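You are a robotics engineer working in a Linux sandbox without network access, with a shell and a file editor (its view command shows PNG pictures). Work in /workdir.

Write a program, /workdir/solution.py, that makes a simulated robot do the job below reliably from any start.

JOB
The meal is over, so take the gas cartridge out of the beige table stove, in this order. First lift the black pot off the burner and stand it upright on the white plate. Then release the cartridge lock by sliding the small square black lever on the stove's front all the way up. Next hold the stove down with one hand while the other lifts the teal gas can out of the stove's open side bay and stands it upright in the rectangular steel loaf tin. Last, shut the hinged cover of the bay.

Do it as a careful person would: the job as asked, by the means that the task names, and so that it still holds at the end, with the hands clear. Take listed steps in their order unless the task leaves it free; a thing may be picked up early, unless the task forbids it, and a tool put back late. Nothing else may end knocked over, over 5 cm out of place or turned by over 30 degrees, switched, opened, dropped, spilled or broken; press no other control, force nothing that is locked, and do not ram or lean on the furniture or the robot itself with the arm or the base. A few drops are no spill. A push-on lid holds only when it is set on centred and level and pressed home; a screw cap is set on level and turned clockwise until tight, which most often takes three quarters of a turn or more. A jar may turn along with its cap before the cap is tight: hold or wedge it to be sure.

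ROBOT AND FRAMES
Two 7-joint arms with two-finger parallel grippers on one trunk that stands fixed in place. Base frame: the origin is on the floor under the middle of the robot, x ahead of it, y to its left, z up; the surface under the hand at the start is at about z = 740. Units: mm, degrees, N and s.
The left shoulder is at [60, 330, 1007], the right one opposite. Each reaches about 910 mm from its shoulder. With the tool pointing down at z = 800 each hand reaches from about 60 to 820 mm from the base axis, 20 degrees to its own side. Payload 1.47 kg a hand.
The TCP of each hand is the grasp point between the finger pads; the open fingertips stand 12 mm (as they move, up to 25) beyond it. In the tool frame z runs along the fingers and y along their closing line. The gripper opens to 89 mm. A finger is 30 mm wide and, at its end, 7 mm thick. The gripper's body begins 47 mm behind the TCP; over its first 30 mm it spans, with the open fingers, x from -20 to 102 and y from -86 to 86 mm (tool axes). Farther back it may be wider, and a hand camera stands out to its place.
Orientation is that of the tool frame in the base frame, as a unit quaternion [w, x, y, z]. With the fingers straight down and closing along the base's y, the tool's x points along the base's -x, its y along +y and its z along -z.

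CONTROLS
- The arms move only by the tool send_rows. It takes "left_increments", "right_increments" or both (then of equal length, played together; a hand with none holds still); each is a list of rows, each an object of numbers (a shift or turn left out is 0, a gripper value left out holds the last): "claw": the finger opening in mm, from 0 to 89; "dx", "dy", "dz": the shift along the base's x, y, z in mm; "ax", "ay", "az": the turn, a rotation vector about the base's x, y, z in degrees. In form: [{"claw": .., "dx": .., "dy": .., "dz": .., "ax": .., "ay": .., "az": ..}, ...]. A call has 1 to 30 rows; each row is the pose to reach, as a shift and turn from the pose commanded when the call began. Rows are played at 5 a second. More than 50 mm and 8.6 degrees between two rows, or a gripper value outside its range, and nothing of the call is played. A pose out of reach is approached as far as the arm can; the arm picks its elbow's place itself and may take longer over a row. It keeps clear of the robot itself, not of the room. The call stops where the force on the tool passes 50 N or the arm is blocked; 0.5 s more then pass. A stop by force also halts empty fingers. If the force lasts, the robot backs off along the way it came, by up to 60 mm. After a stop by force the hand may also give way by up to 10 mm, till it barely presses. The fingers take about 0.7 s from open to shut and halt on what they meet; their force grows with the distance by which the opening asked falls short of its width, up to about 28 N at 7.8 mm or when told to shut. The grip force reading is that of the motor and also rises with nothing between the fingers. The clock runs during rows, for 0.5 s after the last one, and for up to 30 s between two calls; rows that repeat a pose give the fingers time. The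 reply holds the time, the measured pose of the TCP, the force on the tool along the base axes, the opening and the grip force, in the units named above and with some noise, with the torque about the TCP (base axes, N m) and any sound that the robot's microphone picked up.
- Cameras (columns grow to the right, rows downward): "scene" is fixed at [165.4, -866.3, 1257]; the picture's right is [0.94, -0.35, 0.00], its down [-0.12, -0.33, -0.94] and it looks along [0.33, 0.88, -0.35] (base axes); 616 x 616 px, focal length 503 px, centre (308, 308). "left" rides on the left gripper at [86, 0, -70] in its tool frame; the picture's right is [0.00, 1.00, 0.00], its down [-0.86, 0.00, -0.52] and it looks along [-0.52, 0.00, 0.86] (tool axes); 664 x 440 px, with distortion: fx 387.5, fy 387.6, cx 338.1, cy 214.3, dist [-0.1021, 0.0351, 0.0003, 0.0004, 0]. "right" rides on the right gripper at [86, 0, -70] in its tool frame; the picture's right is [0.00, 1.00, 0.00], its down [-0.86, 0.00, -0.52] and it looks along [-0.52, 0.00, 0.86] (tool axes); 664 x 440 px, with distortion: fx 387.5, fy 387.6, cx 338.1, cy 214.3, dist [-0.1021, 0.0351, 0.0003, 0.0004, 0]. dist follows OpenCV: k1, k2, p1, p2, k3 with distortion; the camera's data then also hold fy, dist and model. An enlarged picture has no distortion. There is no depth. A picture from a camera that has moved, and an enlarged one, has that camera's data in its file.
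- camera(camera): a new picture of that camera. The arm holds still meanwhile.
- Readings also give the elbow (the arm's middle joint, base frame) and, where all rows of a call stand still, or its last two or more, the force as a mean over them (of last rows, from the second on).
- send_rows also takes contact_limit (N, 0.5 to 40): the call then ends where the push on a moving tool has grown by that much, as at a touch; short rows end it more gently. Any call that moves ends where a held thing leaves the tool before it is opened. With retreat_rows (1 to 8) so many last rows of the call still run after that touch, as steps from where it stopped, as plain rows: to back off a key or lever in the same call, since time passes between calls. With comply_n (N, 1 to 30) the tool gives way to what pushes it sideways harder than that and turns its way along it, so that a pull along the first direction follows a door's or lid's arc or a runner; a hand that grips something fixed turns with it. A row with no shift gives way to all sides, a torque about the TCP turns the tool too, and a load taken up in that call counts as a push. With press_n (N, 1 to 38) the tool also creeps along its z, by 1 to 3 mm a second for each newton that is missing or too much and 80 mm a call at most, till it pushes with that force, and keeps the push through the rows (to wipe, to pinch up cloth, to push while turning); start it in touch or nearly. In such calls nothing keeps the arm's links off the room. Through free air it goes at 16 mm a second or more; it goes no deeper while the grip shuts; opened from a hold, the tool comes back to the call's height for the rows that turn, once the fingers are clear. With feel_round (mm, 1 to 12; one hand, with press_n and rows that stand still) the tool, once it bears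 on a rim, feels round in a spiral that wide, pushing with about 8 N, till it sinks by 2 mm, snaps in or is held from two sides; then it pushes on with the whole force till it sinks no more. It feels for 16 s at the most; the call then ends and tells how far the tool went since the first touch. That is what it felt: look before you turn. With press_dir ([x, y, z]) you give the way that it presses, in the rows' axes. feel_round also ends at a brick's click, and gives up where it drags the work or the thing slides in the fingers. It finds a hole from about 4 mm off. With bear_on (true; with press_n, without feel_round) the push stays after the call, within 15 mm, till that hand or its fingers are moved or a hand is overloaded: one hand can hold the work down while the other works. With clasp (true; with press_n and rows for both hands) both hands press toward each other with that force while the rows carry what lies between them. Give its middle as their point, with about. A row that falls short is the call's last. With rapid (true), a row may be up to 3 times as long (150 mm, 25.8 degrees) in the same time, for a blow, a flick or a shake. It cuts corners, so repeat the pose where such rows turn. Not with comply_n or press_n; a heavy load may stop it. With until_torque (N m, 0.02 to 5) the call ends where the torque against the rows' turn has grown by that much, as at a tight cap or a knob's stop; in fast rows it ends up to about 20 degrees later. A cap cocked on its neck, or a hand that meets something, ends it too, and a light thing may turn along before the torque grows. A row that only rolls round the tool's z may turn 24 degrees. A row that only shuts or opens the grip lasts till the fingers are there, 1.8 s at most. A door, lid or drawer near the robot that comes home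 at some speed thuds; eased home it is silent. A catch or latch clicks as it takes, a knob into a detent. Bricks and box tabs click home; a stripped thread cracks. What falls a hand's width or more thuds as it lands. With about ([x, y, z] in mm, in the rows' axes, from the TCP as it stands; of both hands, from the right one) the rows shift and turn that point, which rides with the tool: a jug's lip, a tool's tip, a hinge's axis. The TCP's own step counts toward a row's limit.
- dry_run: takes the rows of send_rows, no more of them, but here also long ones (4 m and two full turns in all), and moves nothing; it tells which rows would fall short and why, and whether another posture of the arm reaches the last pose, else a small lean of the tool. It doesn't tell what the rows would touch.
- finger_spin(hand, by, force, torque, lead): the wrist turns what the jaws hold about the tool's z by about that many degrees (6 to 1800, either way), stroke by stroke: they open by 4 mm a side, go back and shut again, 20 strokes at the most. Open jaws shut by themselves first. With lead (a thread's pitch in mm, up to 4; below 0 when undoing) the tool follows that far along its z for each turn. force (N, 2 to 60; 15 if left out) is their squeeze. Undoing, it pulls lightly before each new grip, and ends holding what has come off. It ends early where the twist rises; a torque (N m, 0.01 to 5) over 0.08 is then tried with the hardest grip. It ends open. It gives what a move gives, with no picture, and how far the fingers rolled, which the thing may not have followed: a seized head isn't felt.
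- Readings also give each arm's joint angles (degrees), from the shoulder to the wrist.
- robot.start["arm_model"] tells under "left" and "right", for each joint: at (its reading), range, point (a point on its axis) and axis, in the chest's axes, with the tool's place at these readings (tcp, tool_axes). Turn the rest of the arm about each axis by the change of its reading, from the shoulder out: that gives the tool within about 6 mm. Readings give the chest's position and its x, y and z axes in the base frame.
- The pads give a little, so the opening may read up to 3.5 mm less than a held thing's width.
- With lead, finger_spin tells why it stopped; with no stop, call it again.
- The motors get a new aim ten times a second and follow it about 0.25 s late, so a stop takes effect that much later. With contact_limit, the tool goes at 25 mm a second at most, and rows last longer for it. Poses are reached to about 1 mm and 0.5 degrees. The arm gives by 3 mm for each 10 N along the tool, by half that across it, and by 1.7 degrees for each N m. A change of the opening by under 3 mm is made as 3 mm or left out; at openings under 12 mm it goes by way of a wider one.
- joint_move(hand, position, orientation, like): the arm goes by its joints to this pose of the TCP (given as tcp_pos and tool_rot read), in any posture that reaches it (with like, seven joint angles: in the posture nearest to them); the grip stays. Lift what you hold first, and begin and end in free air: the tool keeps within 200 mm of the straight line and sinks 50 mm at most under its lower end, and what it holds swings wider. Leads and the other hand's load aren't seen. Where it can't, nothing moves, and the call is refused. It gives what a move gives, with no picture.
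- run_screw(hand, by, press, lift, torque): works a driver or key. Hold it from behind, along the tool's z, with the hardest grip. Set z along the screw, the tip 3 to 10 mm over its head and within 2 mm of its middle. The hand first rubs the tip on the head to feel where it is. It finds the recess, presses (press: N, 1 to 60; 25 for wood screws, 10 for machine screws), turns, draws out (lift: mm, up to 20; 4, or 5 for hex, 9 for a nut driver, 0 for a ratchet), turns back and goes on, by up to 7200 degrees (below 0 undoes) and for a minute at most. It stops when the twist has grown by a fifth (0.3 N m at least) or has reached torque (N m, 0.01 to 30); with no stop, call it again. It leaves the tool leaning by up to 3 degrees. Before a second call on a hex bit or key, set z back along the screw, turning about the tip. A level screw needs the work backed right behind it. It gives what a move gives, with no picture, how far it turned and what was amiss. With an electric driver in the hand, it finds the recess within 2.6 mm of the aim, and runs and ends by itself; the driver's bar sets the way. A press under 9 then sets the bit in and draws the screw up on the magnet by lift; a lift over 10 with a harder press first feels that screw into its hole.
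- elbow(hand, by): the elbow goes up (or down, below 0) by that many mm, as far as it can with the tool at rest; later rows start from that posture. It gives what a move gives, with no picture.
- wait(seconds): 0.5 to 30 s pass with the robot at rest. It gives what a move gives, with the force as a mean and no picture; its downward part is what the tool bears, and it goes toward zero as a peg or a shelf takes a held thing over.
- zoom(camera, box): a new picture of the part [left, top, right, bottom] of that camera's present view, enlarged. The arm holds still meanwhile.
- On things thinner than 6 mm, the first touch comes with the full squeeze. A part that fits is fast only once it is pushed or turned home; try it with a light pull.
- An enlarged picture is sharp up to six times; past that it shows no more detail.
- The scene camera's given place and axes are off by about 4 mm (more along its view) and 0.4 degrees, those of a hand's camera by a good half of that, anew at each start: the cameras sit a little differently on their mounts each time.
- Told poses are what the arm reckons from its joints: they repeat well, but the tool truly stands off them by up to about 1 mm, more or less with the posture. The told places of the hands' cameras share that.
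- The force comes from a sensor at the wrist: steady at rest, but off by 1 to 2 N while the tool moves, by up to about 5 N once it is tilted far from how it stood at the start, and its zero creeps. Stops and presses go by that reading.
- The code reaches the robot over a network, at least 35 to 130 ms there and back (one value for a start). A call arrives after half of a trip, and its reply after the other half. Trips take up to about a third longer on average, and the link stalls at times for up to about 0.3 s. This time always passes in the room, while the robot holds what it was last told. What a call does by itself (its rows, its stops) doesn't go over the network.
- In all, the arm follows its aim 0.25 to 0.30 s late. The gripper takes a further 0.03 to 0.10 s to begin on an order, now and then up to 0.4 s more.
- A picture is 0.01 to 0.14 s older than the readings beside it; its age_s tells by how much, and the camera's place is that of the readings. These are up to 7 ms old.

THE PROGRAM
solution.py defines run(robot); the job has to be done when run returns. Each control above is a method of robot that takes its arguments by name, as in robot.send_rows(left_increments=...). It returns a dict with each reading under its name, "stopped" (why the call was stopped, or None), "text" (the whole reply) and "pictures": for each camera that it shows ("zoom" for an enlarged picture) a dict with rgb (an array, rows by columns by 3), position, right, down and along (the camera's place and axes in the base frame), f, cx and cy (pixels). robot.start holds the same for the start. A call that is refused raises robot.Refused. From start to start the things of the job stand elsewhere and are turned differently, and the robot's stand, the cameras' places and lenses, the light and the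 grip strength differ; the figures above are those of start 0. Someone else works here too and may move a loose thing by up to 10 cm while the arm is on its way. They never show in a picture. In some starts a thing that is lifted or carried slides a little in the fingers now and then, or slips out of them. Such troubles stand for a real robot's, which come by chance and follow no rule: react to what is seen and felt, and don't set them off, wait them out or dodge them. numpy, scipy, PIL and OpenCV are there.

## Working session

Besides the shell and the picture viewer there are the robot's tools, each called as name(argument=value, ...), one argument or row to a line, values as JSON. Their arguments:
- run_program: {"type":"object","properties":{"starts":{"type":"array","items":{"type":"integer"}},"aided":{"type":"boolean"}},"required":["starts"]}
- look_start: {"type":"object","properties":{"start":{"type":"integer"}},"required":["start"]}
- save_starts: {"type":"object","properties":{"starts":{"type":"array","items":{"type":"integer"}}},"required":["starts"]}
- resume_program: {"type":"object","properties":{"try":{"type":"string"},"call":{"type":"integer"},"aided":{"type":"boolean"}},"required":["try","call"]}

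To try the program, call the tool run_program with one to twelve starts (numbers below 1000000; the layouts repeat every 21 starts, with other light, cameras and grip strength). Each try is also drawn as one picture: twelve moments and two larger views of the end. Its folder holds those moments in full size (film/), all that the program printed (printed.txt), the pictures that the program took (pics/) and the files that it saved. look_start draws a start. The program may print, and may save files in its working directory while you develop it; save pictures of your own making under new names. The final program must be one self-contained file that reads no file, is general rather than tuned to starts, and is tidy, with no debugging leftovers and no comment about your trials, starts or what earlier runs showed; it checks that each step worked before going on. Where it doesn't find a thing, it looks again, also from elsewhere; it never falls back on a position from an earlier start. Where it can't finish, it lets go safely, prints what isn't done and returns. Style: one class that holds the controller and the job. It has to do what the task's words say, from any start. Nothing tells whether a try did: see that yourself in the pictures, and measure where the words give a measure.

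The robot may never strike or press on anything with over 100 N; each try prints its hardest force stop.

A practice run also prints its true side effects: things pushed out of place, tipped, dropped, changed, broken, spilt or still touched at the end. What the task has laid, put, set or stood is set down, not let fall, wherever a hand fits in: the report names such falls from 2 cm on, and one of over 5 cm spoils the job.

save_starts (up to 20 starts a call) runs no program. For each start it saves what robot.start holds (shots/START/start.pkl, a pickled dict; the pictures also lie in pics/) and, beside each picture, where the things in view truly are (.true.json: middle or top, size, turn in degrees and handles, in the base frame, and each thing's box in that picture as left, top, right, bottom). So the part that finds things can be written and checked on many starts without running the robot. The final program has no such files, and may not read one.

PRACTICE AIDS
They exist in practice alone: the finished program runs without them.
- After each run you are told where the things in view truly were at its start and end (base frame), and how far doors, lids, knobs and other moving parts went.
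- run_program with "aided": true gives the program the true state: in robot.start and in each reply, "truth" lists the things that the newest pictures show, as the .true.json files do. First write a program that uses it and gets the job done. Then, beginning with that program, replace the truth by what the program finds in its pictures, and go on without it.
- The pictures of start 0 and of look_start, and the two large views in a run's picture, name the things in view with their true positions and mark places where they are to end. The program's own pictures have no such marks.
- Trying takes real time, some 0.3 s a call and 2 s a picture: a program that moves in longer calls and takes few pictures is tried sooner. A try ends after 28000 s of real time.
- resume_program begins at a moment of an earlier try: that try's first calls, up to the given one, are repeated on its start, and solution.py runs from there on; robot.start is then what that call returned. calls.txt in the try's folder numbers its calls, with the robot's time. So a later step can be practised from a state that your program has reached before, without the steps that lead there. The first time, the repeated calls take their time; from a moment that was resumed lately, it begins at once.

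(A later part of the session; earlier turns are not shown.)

run_program(
  starts=[100,101,102,103,104,105,106,107,108,109,110,111],
  aided=true,
)

```text
start 100: the program ran to its end; ended at 216 s after 145 calls; force stops 0; side effects: none; picture: runs/013_start100/film.png
truly, at the start (base frame, mm): earthenware pot middle [431.0, 52.0, 887.0], turned 86.0 degrees; lunch plate middle [872.0, 153.0, 751.0], turned 89.0 degrees; gas can lock lever middle [283.0, -30.0, 774.0], slid to 25.0 (shut 0.0, open 25.0); table gas stove middle [428.0, 7.0, 794.0], turned -94.0 degrees; butane can middle [421.0, -109.0, 844.0], turned 86.0 degrees; steel loaf tin middle [755.0, -92.0, 770.0], turned 152.0 degrees; gas can cover middle [417.0, -171.0, 870.0], turned to 110.0 degrees (shut 0.0, open 110.0); gas can claw middle [364.0, -92.0, 818.0], slid to 50.0 (shut 0.0, open 50.0); rice bowl middle [380.0, 300.0, 768.0], turned 90.0 degrees; table gas stove knob knob middle [279.0, -97.0, 783.0], turned to 0.0 degrees (shut 0.0, open 150.0); spoon middle [399.0, 400.0, 743.0], turned 8.0 degrees; chilli middle [409.0, -361.0, 752.0], turned 102.0 degrees; chilli middle [440.0, -363.0, 752.0], turned 98.0 degrees; bamboo basket middle [455.0, -370.0, 758.0], turned 90.0 degrees; chopstick middle [400.0, 440.0, 741.0], turned 8.0 degrees; chilli middle [470.0, -365.0, 752.0], turned 94.0 degrees
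truly, at the end (base frame, mm): earthenware pot middle [870.0, 151.0, 787.0], turned 117.0 degrees; lunch plate middle [871.0, 153.0, 751.0], turned 89.0 degrees; gas can lock lever middle [283.0, -30.0, 799.0], slid to 0.1 (shut 0.0, open 25.0); table gas stove middle [428.0, 7.0, 794.0], turned -94.0 degrees; butane can middle [756.0, -92.0, 836.0], turned 127.0 degrees; steel loaf tin middle [755.0, -92.0, 770.0], turned 152.0 degrees; gas can cover middle [422.0, -108.0, 824.0], turned to -0.0 degrees (shut 0.0, open 110.0); rice bowl middle [380.0, 300.0, 768.0], turned 90.0 degrees; chilli middle [409.0, -361.0, 752.0], turned 102.0 degrees; chilli middle [440.0, -363.0, 752.0], turned 98.0 degrees; bamboo basket middle [455.0, -370.0, 758.0], turned 90.0 degrees; chilli middle [470.0, -365.0, 752.0], turned 94.0 degrees; chilli middle [500.0, -366.0, 752.0], turned 90.0 degrees; spoon middle [399.0, 400.0, 743.0], turned 8.0 degrees; gas can claw middle [368.0, -43.0, 818.0], slid to 0.2 (shut 0.0, open 50.0); gas regulator pin middle [315.0, -101.0, 784.0], slid to 0.0 (shut 0.0, open 2.0)
truly, parts that move: gas can lock lever slides from 0 (shut) to 25 (open) mm: 25 at the start, 0 to 25 on the way, 0.1 at the end; gas can cover turns from 0 (shut) to 110 (open) degrees: 110 at the start, -0 to 110 on the way, -0 at the end; gas can claw slides from 0 (shut) to 50 (open) mm: 50 at the start, 0 to 50 on the way, 0.2 at the end; table gas stove knob knob turns from 0 (shut) to 150 (open) degrees: 0 at the start, 0 to 0 on the way, 0 at the end; gas regulator pin slides from 0 (shut) to 2 (open) mm: 0 at the start, 0 to 0 on the way, 0 at the end
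FAILED move_pot 0 the pot slipped out of the fingers
The pot is on the plate, the gas can is in the tin and the cover is shut.

start 101: the program ran to its end; ended at 181 s after 131 calls; force stops 0; side effects: none; picture: runs/013_start101/film.png
truly, at the start (base frame, mm): earthenware pot middle [450.0, 145.0, 887.0], turned 90.0 degrees; lunch plate middle [764.0, 109.0, 751.0], turned -11.0 degrees; gas can lock lever middle [308.0, 53.0, 774.0], slid to 25.0 (shut 0.0, open 25.0); table gas stove middle [450.0, 100.0, 794.0], turned -90.0 degrees; butane can middle [452.0, -17.0, 844.0], turned 90.0 degrees; steel loaf tin middle [818.0, -141.0, 770.0], turned -128.0 degrees; gas can cover middle [453.0, -78.0, 870.0], turned to 110.0 degrees (shut 0.0, open 110.0); rice bowl middle [430.0, 350.0, 768.0], turned 90.0 degrees; gas can claw middle [394.0, -4.0, 818.0], slid to 50.0 (shut 0.0, open 50.0); table gas stove knob knob middle [309.0, -15.0, 783.0], turned to 0.0 degrees (shut 0.0, open 150.0); spoon middle [449.0, 450.0, 743.0], turned 8.0 degrees; chopstick middle [450.0, 490.0, 741.0], turned 8.0 degrees; chilli middle [459.0, -311.0, 752.0], turned 102.0 degrees; chopstick middle [450.0, 506.0, 741.0], turned 8.0 degrees; chilli middle [490.0, -313.0, 752.0], turned 98.0 degrees; bamboo basket middle [505.0, -320.0, 758.0], turned 90.0 degrees
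truly, at the end (base frame, mm): earthenware pot middle [763.0, 107.0, 787.0], turned 112.0 degrees; lunch plate middle [764.0, 109.0, 751.0], turned -11.0 degrees; gas can lock lever middle [309.0, 52.0, 799.0], slid to 0.1 (shut 0.0, open 25.0); table gas stove middle [450.0, 100.0, 794.0], turned -90.0 degrees; butane can middle [818.0, -141.0, 836.0], turned 122.0 degrees; steel loaf tin middle [818.0, -141.0, 770.0], turned -128.0 degrees; gas can cover middle [453.0, -16.0, 824.0], turned to -0.0 degrees (shut 0.0, open 110.0); rice bowl middle [430.0, 350.0, 768.0], turned 90.0 degrees; chilli middle [459.0, -311.0, 752.0], turned 102.0 degrees; chilli middle [490.0, -313.0, 752.0], turned 98.0 degrees; bamboo basket middle [505.0, -320.0, 758.0], turned 90.0 degrees; chilli middle [520.0, -315.0, 752.0], turned 94.0 degrees; gas can claw middle [394.0, 46.0, 818.0], slid to 0.2 (shut 0.0, open 50.0); chilli middle [550.0, -316.0, 752.0], turned 90.0 degrees; spoon middle [449.0, 450.0, 743.0], turned 8.0 degrees; chopstick middle [450.0, 490.0, 741.0], turned 8.0 degrees
truly, parts that move: gas can lock lever slides from 0 (shut) to 25 (open) mm: 25 at the start, -0 to 25 on the way, 0.1 at the end; gas can cover turns from 0 (shut) to 110 (open) degrees: 110 at the start, -0 to 110 on the way, -0 at the end; gas can claw slides from 0 (shut) to 50 (open) mm: 50 at the start, 0 to 50 on the way, 0.2 at the end; table gas stove knob knob turns from 0 (shut) to 150 (open) degrees: 0 at the start, 0 to 0 on the way, 0 at the end; gas regulator pin slides from 0 (shut) to 2 (open) mm: 0 at the start, 0 to 0 on the way, 0 at the end
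The pot is on the plate, the gas can is in the tin and the cover is shut.

start 102: the program ran to its end; ended at 196 s after 140 calls; force stops 0; side effects: none; picture: runs/013_start102/film.png
truly, at the start (base frame, mm): earthenware pot middle [500.0, 95.0, 887.0], turned 90.0 degrees; lunch plate middle [751.0, 123.0, 751.0], turned 84.0 degrees; gas can lock lever middle [358.0, 3.0, 774.0], slid to 25.0 (shut 0.0, open 25.0); table gas stove middle [500.0, 50.0, 794.0], turned -90.0 degrees; butane can middle [502.0, -67.0, 844.0], turned 90.0 degrees; steel loaf tin middle [783.0, -146.0, 770.0], turned 148.0 degrees; gas can cover middle [503.0, -128.0, 870.0], turned to 110.0 degrees (shut 0.0, open 110.0); gas can claw middle [444.0, -54.0, 818.0], slid to 50.0 (shut 0.0, open 50.0); table gas stove knob knob middle [359.0, -65.0, 783.0], turned to 0.0 degrees (shut 0.0, open 150.0); rice bowl middle [480.0, 300.0, 768.0], turned 90.0 degrees
truly, at the end (base frame, mm): earthenware pot middle [751.0, 120.0, 787.0], turned 113.0 degrees; lunch plate middle [752.0, 123.0, 751.0], turned 83.0 degrees; gas can lock lever middle [358.0, 2.0, 799.0], slid to 0.1 (shut 0.0, open 25.0); table gas stove middle [500.0, 50.0, 794.0], turned -90.0 degrees; butane can middle [784.0, -145.0, 836.0], turned 122.0 degrees; steel loaf tin middle [783.0, -146.0, 770.0], turned 148.0 degrees; gas can cover middle [503.0, -66.0, 824.0], turned to -0.0 degrees (shut 0.0, open 110.0); rice bowl middle [480.0, 300.0, 768.0], turned 90.0 degrees; chilli middle [509.0, -361.0, 752.0], turned 102.0 degrees; chilli middle [540.0, -363.0, 752.0], turned 98.0 degrees; bamboo basket middle [555.0, -370.0, 758.0], turned 90.0 degrees; gas regulator pin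 middle [396.0, -67.0, 784.0], slid to 0.0 (shut 0.0, open 2.0); chopstick middle [500.0, 440.0, 741.0], turned 8.0 degrees; table gas stove knob knob middle [359.0, -65.0, 783.0], turned to 0.0 degrees (shut 0.0, open 150.0); chilli middle [570.0, -365.0, 752.0], turned 94.0 degrees; spoon middle [499.0, 400.0, 743.0], turned 8.0 degrees
truly, parts that move: gas can lock lever slides from 0 (shut) to 25 (open) mm: 25 at the start, -0 to 25 on the way, 0.1 at the end; gas can cover turns from 0 (shut) to 110 (open) degrees: 110 at the start, -0 to 110 on the way, -0 at the end; gas can claw slides from 0 (shut) to 50 (open) mm: 50 at the start, -0 to 50 on the way, 0.2 at the end; table gas stove knob knob turns from 0 (shut) to 150 (open) degrees: 0 at the start, 0 to 0 on the way, 0 at the end; gas regulator pin slides from 0 (shut) to 2 (open) mm: 0 at the start, 0 to 0 on the way, 0 at the end
The pot is on the plate, the gas can is in the tin and the cover is shut.

start 103: the program ran to its end; ended at 212 s after 146 calls; force stops 0; side effects: none; picture: runs/013_start103/film.png
truly, at the start (base frame, mm): earthenware pot middle [446.0, 77.0, 887.0], turned 88.0 degrees; lunch plate middle [720.0, 86.0, 751.0], turned 111.0 degrees; gas can lock lever middle [301.0, -10.0, 774.0], slid to 25.0 (shut 0.0, open 25.0); table gas stove middle [444.0, 32.0, 794.0], turned -92.0 degrees; butane can middle [441.0, -84.0, 844.0], turned 88.0 degrees; steel loaf tin middle [757.0, -151.0, 770.0], turned 23.0 degrees; gas can cover middle [440.0, -146.0, 870.0], turned to 110.0 degrees (shut 0.0, open 110.0); gas can claw middle [384.0, -69.0, 818.0], slid to 50.0 (shut 0.0, open 50.0); gas regulator pin middle [335.0, -80.0, 784.0], slid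 to 0.0 (shut 0.0, open 2.0); table gas stove knob knob middle [299.0, -77.0, 783.0], turned to 0.0 degrees (shut 0.0, open 150.0); chilli middle [459.0, -360.0, 752.0], turned 102.0 degrees; chilli middle [490.0, -362.0, 752.0], turned 98.0 degrees; bamboo basket middle [505.0, -370.0, 758.0], turned 90.0 degrees; chilli middle [520.0, -364.0, 752.0], turned 94.0 degrees; chilli middle [550.0, -366.0, 752.0], turned 90.0 degrees; rice bowl middle [430.0, 300.0, 768.0], turned 90.0 degrees
truly, at the end (base frame, mm): earthenware pot middle [719.0, 84.0, 787.0], turned 110.0 degrees; lunch plate middle [719.0, 86.0, 751.0], turned 111.0 degrees; gas can lock lever middle [301.0, -10.0, 799.0], slid to 0.1 (shut 0.0, open 25.0); table gas stove middle [444.0, 32.0, 794.0], turned -92.0 degrees; butane can middle [757.0, -150.0, 836.0], turned 123.0 degrees; steel loaf tin middle [757.0, -151.0, 770.0], turned 23.0 degrees; gas can cover middle [442.0, -83.0, 824.0], turned to -0.0 degrees (shut 0.0, open 110.0); rice bowl middle [430.0, 300.0, 768.0], turned 90.0 degrees; chilli middle [459.0, -360.0, 752.0], turned 102.0 degrees; chilli middle [490.0, -362.0, 752.0], turned 98.0 degrees; bamboo basket middle [505.0, -370.0, 758.0], turned 90.0 degrees; chilli middle [520.0, -364.0, 752.0], turned 94.0 degrees; spoon middle [449.0, 400.0, 743.0], turned 8.0 degrees; chopstick middle [450.0, 440.0, 741.0], turned 8.0 degrees; chilli middle [550.0, -366.0, 752.0], turned 90.0 degrees; gas regulator pin middle [335.0, -80.0, 784.0], slid to -0.0 (shut 0.0, open 2.0)
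truly, parts that move: gas can lock lever slides from 0 (shut) to 25 (open) mm: 25 at the start, -0 to 25 on the way, 0.1 at the end; gas can cover turns from 0 (shut) to 110 (open) degrees: 110 at the start, -0 to 110 on the way, -0 at the end; gas can claw slides from 0 (shut) to 50 (open) mm: 50 at the start, -0 to 50 on the way, 0.2 at the end; gas regulator pin slides from 0 (shut) to 2 (open) mm: 0 at the start, 0 to 0 on the way, -0 at the end; table gas stove knob knob turns from 0 (shut) to 150 (open) degrees: 0 at the start, 0 to 0 on the way, 0 at the end
FAILED move_pot 0 the pot does not hang in the hand
The pot is on the plate, the gas can is in the tin and the cover is shut.

start 104: the program ran to its end; ended at 256 s after 176 calls; force stops 0; side effects: none; picture: runs/013_start104/film.png
truly, at the start (base frame, mm): earthenware pot middle [410.0, 24.0, 887.0], turned 93.0 degrees; lunch plate middle [810.0, -11.0, 751.0], turned 178.0 degrees; gas can lock lever middle [275.0, -77.0, 774.0], slid to 25.0 (shut 0.0, open 25.0); table gas stove middle [413.0, -21.0, 794.0], turned -87.0 degrees; butane can middle [422.0, -137.0, 844.0], turned 93.0 degrees; steel loaf tin middle [838.0, -234.0, 770.0], turned -156.0 degrees; gas can cover middle [426.0, -198.0, 870.0], turned to 110.0 degrees (shut 0.0, open 110.0); gas can claw middle [363.0, -128.0, 818.0], slid to 50.0 (shut 0.0, open 50.0); gas regulator pin middle [316.0, -143.0, 784.0], slid to 0.0 (shut 0.0, open 2.0); table gas stove knob knob middle [279.0, -144.0, 783.0], turned to 0.0 degrees (shut 0.0, open 150.0); rice bowl middle [380.0, 250.0, 768.0], turned 90.0 degrees; chilli middle [409.0, -410.0, 752.0], turned 102.0 degrees; chilli middle [440.0, -412.0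, 752.0], turned 98.0 degrees; bamboo basket middle [455.0, -420.0, 758.0], turned 90.0 degrees; chilli middle [470.0, -414.0, 752.0], turned 94.0 degrees; chilli middle [500.0, -416.0, 752.0], turned 90.0 degrees
truly, at the end (base frame, mm): earthenware pot middle [807.0, 18.0, 791.0], turned 105.0 degrees; lunch plate middle [813.0, 3.0, 751.0], turned -174.0 degrees; gas can lock lever middle [275.0, -77.0, 774.0], slid to 25.0 (shut 0.0, open 25.0); table gas stove middle [413.0, -21.0, 794.0], turned -87.0 degrees; butane can middle [422.0, -137.0, 844.0], turned 93.0 degrees; steel loaf tin middle [838.0, -234.0, 770.0], turned -156.0 degrees; gas can cover middle [426.0, -198.0, 870.0], turned to 110.0 degrees (shut 0.0, open 110.0); gas can claw middle [363.0, -128.0, 818.0], slid to 50.0 (shut 0.0, open 50.0); rice bowl middle [380.0, 250.0, 768.0], turned 90.0 degrees; gas regulator pin middle [316.0, -143.0, 784.0], slid to 0.0 (shut 0.0, open 2.0); spoon middle [399.0, 350.0, 743.0], turned 8.0 degrees; chopstick middle [400.0, 390.0, 741.0], turned 8.0 degrees; chilli middle [409.0, -410.0, 752.0], turned 102.0 degrees; table gas stove knob knob middle [279.0, -144.0, 783.0], turned to 0.0 degrees (shut 0.0, open 150.0); chilli middle [440.0, -412.0, 752.0], turned 98.0 degrees; bamboo basket middle [455.0, -420.0, 758.0], turned 90.0 degrees
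truly, parts that move: gas can lock lever slides from 0 (shut) to 25 (open) mm: 25 at the start, 25 to 25 on the way, 25 at the end; gas can cover turns from 0 (shut) to 110 (open) degrees: 110 at the start, 110 to 110 on the way, 110 at the end; gas can claw slides from 0 (shut) to 50 (open) mm: 50 at the start, 50 to 50 on the way, 50 at the end; gas regulator pin slides from 0 (shut) to 2 (open) mm: 0 at the start, 0 to 0 on the way, 0 at the end; table gas stove knob knob turns from 0 (shut) to 150 (open) degrees: 0 at the start, 0 to 0 on the way, 0 at the end
FAILED move_pot 0 the pot does not stand upright in the middle of the plate
FAILED move_pot 1 the plate was not found
FAILED move_pot 2 the plate was not found
FAILED move_pot 3 the plate was not found
FAILED move_pot 4 the plate was not found
Stopped because the plate was not found. Not done: stand the pot on the plate; slide the lock lever up; stand the gas can in the tin; shut the cover.

start 105: the program ran to its end; ended at 219 s after 156 calls; force stops 0; side effects: none; picture: runs/013_start105/film.png
truly, at the start (base frame, mm): earthenware pot middle [450.0, 95.0, 887.0], turned 90.0 degrees; lunch plate middle [817.0, -47.0, 751.0], turned 83.0 degrees; gas can lock lever middle [308.0, 3.0, 774.0], slid to 25.0 (shut 0.0, open 25.0); table gas stove middle [450.0, 50.0, 794.0], turned -90.0 degrees; butane can middle [452.0, -66.0, 844.0], turned 90.0 degrees; steel loaf tin middle [768.0, -244.0, 770.0], turned 2.0 degrees; gas can cover middle [453.0, -128.0, 870.0], turned to 110.0 degrees (shut 0.0, open 110.0); gas can claw middle [394.0, -54.0, 818.0], slid to 50.0 (shut 0.0, open 50.0); rice bowl middle [430.0, 300.0, 768.0], turned 90.0 degrees; chilli middle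 [459.0, -360.0, 752.0], turned 102.0 degrees; table gas stove knob knob middle [309.0, -65.0, 783.0], turned to 0.0 degrees (shut 0.0, open 150.0); chilli middle [490.0, -362.0, 752.0], turned 98.0 degrees; bamboo basket middle [505.0, -370.0, 758.0], turned 90.0 degrees; chilli middle [520.0, -364.0, 752.0], turned 94.0 degrees; chilli middle [550.0, -366.0, 752.0], turned 90.0 degrees
truly, at the end (base frame, mm): earthenware pot middle [815.0, -49.0, 787.0], turned 103.0 degrees; lunch plate middle [816.0, -47.0, 751.0], turned 83.0 degrees; gas can lock lever middle [309.0, 2.0, 799.0], slid to 0.2 (shut 0.0, open 25.0); table gas stove middle [450.0, 50.0, 794.0], turned -90.0 degrees; butane can middle [768.0, -243.0, 836.0], turned 115.0 degrees; steel loaf tin middle [768.0, -244.0, 770.0], turned 2.0 degrees; gas can cover middle [453.0, -65.0, 824.0], turned to -0.0 degrees (shut 0.0, open 110.0); rice bowl middle [430.0, 300.0, 768.0], turned 90.0 degrees; chilli middle [459.0, -360.0, 752.0], turned 102.0 degrees; chilli middle [490.0, -362.0, 752.0], turned 98.0 degrees; bamboo basket middle [505.0, -370.0, 758.0], turned 90.0 degrees; chilli middle [520.0, -364.0, 752.0], turned 94.0 degrees; spoon middle [449.0, 400.0, 743.0], turned 8.0 degrees; chopstick middle [450.0, 440.0, 741.0], turned 8.0 degrees; chilli middle [550.0, -366.0, 752.0], turned 90.0 degrees; chopstick middle [450.0, 456.0, 741.0], turned 8.0 degrees
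truly, parts that move: gas can lock lever slides from 0 (shut) to 25 (open) mm: 25 at the start, 0 to 25 on the way, 0.2 at the end; gas can cover turns from 0 (shut) to 110 (open) degrees: 110 at the start, -0 to 110 on the way, -0 at the end; gas can claw slides from 0 (shut) to 50 (open) mm: 50 at the start, 0 to 50 on the way, 0.3 at the end; table gas stove knob knob turns from 0 (shut) to 150 (open) degrees: 0 at the start, 0 to 0 on the way, 0 at the end; gas regulator pin slides from 0 (shut) to 2 (open) mm: 0 at the start, 0 to 0 on the way, 0 at the end
FAILED move_can 0 the can slipped out of the fingers
The pot is on the plate, the gas can is in the tin and the cover is shut.

start 106: the program ran to its end; ended at 193 s after 137 calls; force stops 0; side effects: none; picture: runs/013_start106/film.png
truly, at the start (base frame, mm): earthenware pot middle [400.0, 145.0, 887.0], turned 90.0 degrees; lunch plate middle [764.0, 134.0, 751.0], turned 166.0 degrees; gas can lock lever middle [258.0, 53.0, 774.0], slid to 25.0 (shut 0.0, open 25.0); table gas stove middle [400.0, 100.0, 794.0], turned -90.0 degrees; butane can middle [402.0, -16.0, 844.0], turned 90.0 degrees; steel loaf tin middle [764.0, -155.0, 770.0], turned -79.0 degrees; gas can cover middle [403.0, -78.0, 870.0], turned to 110.0 degrees (shut 0.0, open 110.0); gas can claw middle [344.0, -4.0, 818.0], slid to 50.0 (shut 0.0, open 50.0); bamboo basket middle [455.0, -320.0, 758.0], turned 90.0 degrees; chilli middle [409.0, -310.0, 752.0], turned 102.0 degrees; chilli middle [440.0, -312.0, 752.0], turned 98.0 degrees; chilli middle [470.0, -314.0, 752.0], turned 94.0 degrees; chilli middle [500.0, -316.0, 752.0], turned 90.0 degrees; table gas stove knob knob middle [259.0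, -15.0, 783.0], turned to 0.0 degrees (shut 0.0, open 150.0); rice bowl middle [380.0, 350.0, 768.0], turned 90.0 degrees
truly, at the end (base frame, mm): earthenware pot middle [763.0, 133.0, 787.0], turned 115.0 degrees; lunch plate middle [764.0, 134.0, 751.0], turned 166.0 degrees; gas can lock lever middle [258.0, 52.0, 799.0], slid to 0.1 (shut 0.0, open 25.0); table gas stove middle [400.0, 100.0, 794.0], turned -90.0 degrees; butane can middle [764.0, -154.0, 836.0], turned 122.0 degrees; steel loaf tin middle [764.0, -155.0, 770.0], turned -79.0 degrees; gas can cover middle [403.0, -16.0, 824.0], turned to -0.0 degrees (shut 0.0, open 110.0); rice bowl middle [380.0, 350.0, 768.0], turned 90.0 degrees; chilli middle [409.0, -310.0, 752.0], turned 102.0 degrees; chilli middle [440.0, -312.0, 752.0], turned 98.0 degrees; bamboo basket middle [455.0, -320.0, 758.0], turned 90.0 degrees; chilli middle [470.0, -314.0, 752.0], turned 94.0 degrees; chilli middle [500.0, -316.0, 752.0], turned 90.0 degrees; gas can claw middle [344.0, 46.0, 818.0], slid to 0.2 (shut 0.0, open 50.0); spoon middle [399.0, 450.0, 743.0], turned 8.0 degrees; chopstick middle [400.0, 490.0, 741.0], turned 8.0 degrees
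truly, parts that move: gas can lock lever slides from 0 (shut) to 25 (open) mm: 25 at the start, -0 to 25 on the way, 0.1 at the end; gas can cover turns from 0 (shut) to 110 (open) degrees: 110 at the start, -0 to 110 on the way, -0 at the end; gas can claw slides from 0 (shut) to 50 (open) mm: 50 at the start, -0 to 50 on the way, 0.2 at the end; table gas stove knob knob turns from 0 (shut) to 150 (open) degrees: 0 at the start, 0 to 0 on the way, 0 at the end; gas regulator pin slides from 0 (shut) to 2 (open) mm: 0 at the start, 0 to 0 on the way, 0 at the end
The pot is on the plate, the gas can is in the tin and the cover is shut.

start 107: the program ran to its end; ended at 180 s after 128 calls; force stops 0; side effects: none; picture: runs/013_start107/film.png
truly, at the start (base frame, mm): earthenware pot middle [377.0, 62.0, 887.0], turned 98.0 degrees; lunch plate middle [865.0, 219.0, 751.0], turned 51.0 degrees; gas can lock lever middle [249.0, -49.0, 774.0], slid to 25.0 (shut 0.0, open 25.0); table gas stove middle [383.0, 17.0, 794.0], turned -82.0 degrees; butane can middle [400.0, -98.0, 844.0], turned 98.0 degrees; steel loaf tin middle [645.0, 48.0, 770.0], turned -93.0 degrees; gas can cover middle [409.0, -159.0, 870.0], turned to 110.0 degrees (shut 0.0, open 110.0); gas can claw middle [341.0, -93.0, 818.0], slid to 50.0 (shut 0.0, open 50.0); gas regulator pin middle [295.0, -112.0, 784.0], slid to 0.0 (shut 0.0, open 2.0); table gas stove knob knob middle [258.0, -116.0, 783.0], turned to 0.0 degrees (shut 0.0, open 150.0); chilli middle [409.0, -311.0, 752.0], turned 102.0 degrees; chilli middle [440.0, -313.0, 752.0], turned 98.0 degrees; bamboo basket middle [455.0, -320.0, 758.0], turned 90.0 degrees; chilli middle [470.0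, -315.0, 752.0], turned 94.0 degrees; chilli middle [500.0, -316.0, 752.0], turned 90.0 degrees; rice bowl middle [380.0, 350.0, 768.0], turned 90.0 degrees
truly, at the end (base frame, mm): earthenware pot middle [863.0, 217.0, 787.0], turned 122.0 degrees; lunch plate middle [864.0, 219.0, 751.0], turned 52.0 degrees; gas can lock lever middle [249.0, -49.0, 799.0], slid to 0.4 (shut 0.0, open 25.0); table gas stove middle [383.0, 17.0, 794.0], turned -82.0 degrees; butane can middle [645.0, 49.0, 836.0], turned 141.0 degrees; steel loaf tin middle [645.0, 48.0, 770.0], turned -93.0 degrees; gas can cover middle [401.0, -97.0, 824.0], turned to -0.0 degrees (shut 0.0, open 110.0); rice bowl middle [380.0, 350.0, 768.0], turned 90.0 degrees; chilli middle [409.0, -311.0, 752.0], turned 102.0 degrees; chilli middle [440.0, -313.0, 752.0], turned 98.0 degrees; bamboo basket middle [455.0, -320.0, 758.0], turned 90.0 degrees; chilli middle [470.0, -315.0, 752.0], turned 94.0 degrees; chilli middle [500.0, -316.0, 752.0], turned 90.0 degrees; gas regulator pin middle [295.0, -112.0, 784.0], slid to 0.0 (shut 0.0, open 2.0); gas can claw middle [335.0, -45.0, 818.0], slid to 0.8 (shut 0.0, open 50.0); table gas stove knob knob middle [259.0, -116.0, 783.0], turned to 0.0 degrees (shut 0.0, open 150.0)
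truly, parts that move: gas can lock lever slides from 0 (shut) to 25 (open) mm: 25 at the start, 0.3 to 25 on the way, 0.4 at the end; gas can cover turns from 0 (shut) to 110 (open) degrees: 110 at the start, -0 to 110 on the way, -0 at the end; gas can claw slides from 0 (shut) to 50 (open) mm: 50 at the start, 0.6 to 50 on the way, 0.8 at the end; gas regulator pin slides from 0 (shut) to 2 (open) mm: 0 at the start, 0 to 0 on the way, 0 at the end; table gas stove knob knob turns from 0 (shut) to 150 (open) degrees: 0 at the start, 0 to 0 on the way, 0 at the end
The pot is on the plate, the gas can is in the tin and the cover is shut.

start 108: the program ran to its end; ended at 251 s after 179 calls; force stops 0; side effects: none; picture: runs/013_start108/film.png
truly, at the start (base frame, mm): earthenware pot middle [432.0, 50.0, 887.0], turned 97.0 degrees; lunch plate middle [757.0, 133.0, 751.0], turned -69.0 degrees; gas can lock lever middle [302.0, -59.0, 774.0], slid to 25.0 (shut 0.0, open 25.0); table gas stove middle [437.0, 5.0, 794.0], turned -83.0 degrees; butane can middle [453.0, -110.0, 844.0], turned 97.0 degrees; steel loaf tin middle [835.0, -169.0, 770.0], turned -102.0 degrees; gas can cover middle [461.0, -171.0, 870.0], turned to 110.0 degrees (shut 0.0, open 110.0); gas can claw middle [394.0, -104.0, 818.0], slid to 50.0 (shut 0.0, open 50.0); table gas stove knob knob middle [310.0, -126.0, 783.0], turned to 0.0 degrees (shut 0.0, open 150.0); chilli middle [459.0, -310.0, 752.0], turned 102.0 degrees; chilli middle [490.0, -312.0, 752.0], turned 98.0 degrees; bamboo basket middle [505.0, -320.0, 758.0], turned 90.0 degrees; chilli middle [520.0, -314.0, 752.0], turned 94.0 degrees; chilli middle [550.0, -316.0, 752.0],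 turned 90.0 degrees
truly, at the end (base frame, mm): earthenware pot middle [756.0, 131.0, 787.0], turned 114.0 degrees; lunch plate middle [756.0, 134.0, 751.0], turned -69.0 degrees; gas can lock lever middle [302.0, -59.0, 799.0], slid to 0.3 (shut 0.0, open 25.0); table gas stove middle [437.0, 5.0, 794.0], turned -83.0 degrees; butane can middle [835.0, -169.0, 836.0], turned 120.0 degrees; steel loaf tin middle [835.0, -169.0, 770.0], turned -102.0 degrees; gas can cover middle [453.0, -109.0, 824.0], turned to -0.0 degrees (shut 0.0, open 110.0); rice bowl middle [430.0, 350.0, 768.0], turned 90.0 degrees; chilli middle [459.0, -310.0, 752.0], turned 102.0 degrees; chilli middle [490.0, -312.0, 752.0], turned 98.0 degrees; bamboo basket middle [505.0, -320.0, 758.0], turned 90.0 degrees; gas regulator pin middle [347.0, -123.0, 784.0], slid to 0.0 (shut 0.0, open 2.0); chilli middle [520.0, -314.0, 752.0], turned 94.0 degrees; gas can claw middle [388.0, -56.0, 818.0], slid to 0.7 (shut 0.0, open 50.0); table gas stove knob knob middle [311.0, -126.0, 783.0], turned to 0.0 degrees (shut 0.0, open 150.0); chilli middle [550.0, -316.0, 752.0], turned 90.0 degrees
truly, parts that move: gas can lock lever slides from 0 (shut) to 25 (open) mm: 25 at the start, 0.1 to 25 on the way, 0.3 at the end; gas can cover turns from 0 (shut) to 110 (open) degrees: 110 at the start, -0 to 110 on the way, -0 at the end; gas can claw slides from 0 (shut) to 50 (open) mm: 50 at the start, 0.3 to 50 on the way, 0.7 at the end; table gas stove knob knob turns from 0 (shut) to 150 (open) degrees: 0 at the start, 0 to 0 on the way, 0 at the end; gas regulator pin slides from 0 (shut) to 2 (open) mm: 0 at the start, 0 to 0.1 on the way, 0 at the end
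FAILED move_can 0 the gas can does not stand upright in the tin
The pot is on the plate, the gas can is in the tin and the cover is shut.

start 109: the program ran to its end; ended at 208 s after 151 calls; force stops 0; side effects: none; picture: runs/013_start109/film.png
truly, at the start (base frame, mm): earthenware pot middle [402.0, 134.0, 887.0], turned 88.0 degrees; lunch plate middle [859.0, 222.0, 751.0], turned 148.0 degrees; gas can lock lever middle [258.0, 46.0, 774.0], slid to 25.0 (shut 0.0, open 25.0); table gas stove middle [401.0, 89.0, 794.0], turned -92.0 degrees; butane can middle [399.0, -27.0, 844.0], turned 88.0 degrees; steel loaf tin middle [770.0, -143.0, 770.0], turned 165.0 degrees; gas can cover middle [398.0, -89.0, 870.0], turned to 110.0 degrees (shut 0.0, open 110.0); gas can claw middle [342.0, -13.0, 818.0], slid to 50.0 (shut 0.0, open 50.0); chilli middle [459.0, -260.0, 752.0], turned 102.0 degrees; chilli middle [490.0, -262.0, 752.0], turned 98.0 degrees; bamboo basket middle [505.0, -270.0, 758.0], turned 90.0 degrees; chilli middle [520.0, -264.0, 752.0], turned 94.0 degrees; chilli middle [550.0, -266.0, 752.0], turned 90.0 degrees; table gas stove knob knob middle [256.0, -21.0, 783.0], turned to 0.0 degrees (shut 0.0, open 150.0); rice bowl middle [430.0, 400.0, 768.0], turned 90.0 degrees
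truly, at the end (base frame, mm): earthenware pot middle [858.0, 219.0, 787.0], turned 122.0 degrees; lunch plate middle [859.0, 222.0, 751.0], turned 148.0 degrees; gas can lock lever middle [258.0, 46.0, 799.0], slid to 0.1 (shut 0.0, open 25.0); table gas stove middle [401.0, 89.0, 794.0], turned -92.0 degrees; butane can middle [771.0, -142.0, 836.0], turned 123.0 degrees; steel loaf tin middle [770.0, -143.0, 770.0], turned 165.0 degrees; gas can cover middle [400.0, -26.0, 824.0], turned to -0.0 degrees (shut 0.0, open 110.0); rice bowl middle [430.0, 400.0, 768.0], turned 90.0 degrees; chilli middle [459.0, -260.0, 752.0], turned 102.0 degrees; chilli middle [490.0, -262.0, 752.0], turned 98.0 degrees; bamboo basket middle [505.0, -270.0, 758.0], turned 90.0 degrees; chilli middle [520.0, -264.0, 752.0], turned 94.0 degrees; chilli middle [550.0, -266.0, 752.0], turned 90.0 degrees; gas can claw middle [343.0, 37.0, 818.0], slid to 0.3 (shut 0.0, open 50.0); spoon middle [449.0, 500.0, 743.0], turned 8.0 degrees; gas regulator pin middle [293.0, -24.0, 784.0], slid to -0.0 (shut 0.0, open 2.0)
truly, parts that move: gas can lock lever slides from 0 (shut) to 25 (open) mm: 25 at the start, 0 to 25 on the way, 0.1 at the end; gas can cover turns from 0 (shut) to 110 (open) degrees: 110 at the start, -0 to 110 on the way, -0 at the end; gas can claw slides from 0 (shut) to 50 (open) mm: 50 at the start, 0 to 50 on the way, 0.3 at the end; table gas stove knob knob turns from 0 (shut) to 150 (open) degrees: 0 at the start, 0 to 0 on the way, 0 at the end; gas regulator pin slides from 0 (shut) to 2 (open) mm: 0 at the start, 0 to 0 on the way, -0 at the end
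The pot is on the plate, the gas can is in the tin and the cover is shut.

start 110: the program ran to its end; ended at 226 s after 158 calls; force stops 0; side effects: none; picture: runs/013_start110/film.png
truly, at the start (base frame, mm): earthenware pot middle [400.0, 45.0, 887.0], turned 90.0 degrees; lunch plate middle [796.0, 51.0, 751.0], turned 32.0 degrees; gas can lock lever middle [258.0, -47.0, 774.0], slid to 25.0 (shut 0.0, open 25.0); table gas stove middle [400.0, 0.0, 794.0], turned -90.0 degrees; butane can middle [402.0, -117.0, 844.0], turned 90.0 degrees; steel loaf tin middle [842.0, -254.0, 770.0], turned -24.0 degrees; gas can cover middle [403.0, -178.0, 870.0], turned to 110.0 degrees (shut 0.0, open 110.0); gas can claw middle [344.0, -104.0, 818.0], slid to 50.0 (shut 0.0, open 50.0); rice bowl middle [380.0, 250.0, 768.0], turned 90.0 degrees; table gas stove knob knob middle [259.0, -115.0, 783.0], turned to 0.0 degrees (shut 0.0, open 150.0); spoon middle [399.0, 350.0, 743.0], turned 8.0 degrees; chopstick middle [400.0, 390.0, 741.0], turned 8.0 degrees; chopstick middle [400.0, 406.0, 741.0], turned 8.0 degrees
truly, at the end (base frame, mm): earthenware pot middle [795.0, 49.0, 787.0], turned 109.0 degrees; lunch plate middle [795.0, 51.0, 751.0], turned 32.0 degrees; gas can lock lever middle [258.0, -48.0, 799.0], slid to 0.2 (shut 0.0, open 25.0); table gas stove middle [400.0, 0.0, 794.0], turned -90.0 degrees; butane can middle [843.0, -254.0, 836.0], turned 113.0 degrees; steel loaf tin middle [842.0, -254.0, 770.0], turned -24.0 degrees; gas can cover middle [403.0, -116.0, 824.0], turned to -0.0 degrees (shut 0.0, open 110.0); rice bowl middle [380.0, 250.0, 768.0], turned 90.0 degrees; spoon middle [399.0, 350.0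, 743.0], turned 8.0 degrees; chilli middle [409.0, -411.0, 752.0], turned 102.0 degrees; chopstick middle [400.0, 390.0, 741.0], turned 8.0 degrees; chilli middle [440.0, -413.0, 752.0], turned 98.0 degrees; bamboo basket middle [455.0, -420.0, 758.0], turned 90.0 degrees; chopstick middle [400.0, 406.0, 741.0], turned 8.0 degrees; gas can claw middle [344.0, -55.0, 818.0], slid to 0.4 (shut 0.0, open 50.0); chilli middle [470.0, -415.0, 752.0], turned 94.0 degrees
truly, parts that move: gas can lock lever slides from 0 (shut) to 25 (open) mm: 25 at the start, 0 to 25 on the way, 0.2 at the end; gas can cover turns from 0 (shut) to 110 (open) degrees: 110 at the start, -0 to 110 on the way, -0 at the end; gas can claw slides from 0 (shut) to 50 (open) mm: 50 at the start, 0.1 to 50 on the way, 0.4 at the end; table gas stove knob knob turns from 0 (shut) to 150 (open) degrees: 0 at the start, 0 to 0 on the way, 0 at the end; gas regulator pin slides from 0 (shut) to 2 (open) mm: 0 at the start, 0 to 0 on the way, 0 at the end
FAILED move_can 0 injected
The pot is on the plate, the gas can is in the tin and the cover is shut.

start 111: the program ran to its end; ended at 224 s after 152 calls; force stops 0; side effects: none; picture: runs/013_start111/film.png
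truly, at the start (base frame, mm): earthenware pot middle [400.0, 95.0, 887.0], turned 90.0 degrees; lunch plate middle [875.0, 164.0, 751.0], turned -8.0 degrees; gas can lock lever middle [258.0, 3.0, 774.0], slid to 25.0 (shut 0.0, open 25.0); table gas stove middle [400.0, 50.0, 794.0], turned -90.0 degrees; butane can middle [402.0, -66.0, 844.0], turned 90.0 degrees; steel loaf tin middle [762.0, -277.0, 770.0], turned 80.0 degrees; gas can cover middle [403.0, -128.0, 870.0], turned to 110.0 degrees (shut 0.0, open 110.0); gas can claw middle [344.0, -54.0, 818.0], slid to 50.0 (shut 0.0, open 50.0); rice bowl middle [380.0, 300.0, 768.0], turned 90.0 degrees; table gas stove knob knob middle [259.0, -65.0, 783.0], turned to 0.0 degrees (shut 0.0, open 150.0); spoon middle [399.0, 400.0, 743.0], turned 8.0 degrees; chilli middle [409.0, -360.0, 752.0], turned 102.0 degrees; chilli middle [440.0, -362.0, 752.0], turned 98.0 degrees; bamboo basket middle [455.0, -370.0, 758.0], turned 90.0 degrees; chopstick middle [400.0, 440.0, 741.0], turned 8.0 degrees; chilli middle [470.0, -364.0, 752.0], turned 94.0 degrees
truly, at the end (base frame, mm): earthenware pot middle [874.0, 163.0, 787.0], turned 118.0 degrees; lunch plate middle [875.0, 164.0, 751.0], turned -8.0 degrees; gas can lock lever middle [260.0, 0.0, 799.0], slid to 0.2 (shut 0.0, open 25.0); table gas stove middle [401.0, 49.0, 794.0], turned -89.0 degrees; butane can middle [763.0, -277.0, 836.0], turned 112.0 degrees; steel loaf tin middle [762.0, -277.0, 770.0], turned 80.0 degrees; gas can cover middle [405.0, -66.0, 824.0], turned to -0.0 degrees (shut 0.0, open 110.0); rice bowl middle [380.0, 300.0, 768.0], turned 90.0 degrees; chilli middle [409.0, -360.0, 752.0], turned 102.0 degrees; chilli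 middle [440.0, -362.0, 752.0], turned 98.0 degrees; bamboo basket middle [455.0, -370.0, 758.0], turned 90.0 degrees; chilli middle [470.0, -364.0, 752.0], turned 94.0 degrees; chilli middle [500.0, -366.0, 752.0], turned 90.0 degrees; spoon middle [399.0, 400.0, 743.0], turned 8.0 degrees; chopstick middle [400.0, 440.0, 741.0], turned 8.0 degrees; chopstick middle [400.0, 456.0, 741.0], turned 8.0 degrees
truly, parts that move: gas can lock lever slides from 0 (shut) to 25 (open) mm: 25 at the start, 0.1 to 25 on the way, 0.2 at the end; gas can cover turns from 0 (shut) to 110 (open) degrees: 110 at the start, -0 to 110 on the way, -0 at the end; gas can claw slides from 0 (shut) to 50 (open) mm: 50 at the start, 0.2 to 50 on the way, 0.4 at the end; table gas stove knob knob turns from 0 (shut) to 150 (open) degrees: 0 at the start, 0 to 0 on the way, 0 at the end; gas regulator pin slides from 0 (shut) to 2 (open) mm: 0 at the start, 0 to 0 on the way, -0 at the end
FAILED move_pot 0 injected
FAILED release_lock 0 injected
The pot is on the plate, the gas can is in the tin and the cover is shut.
```

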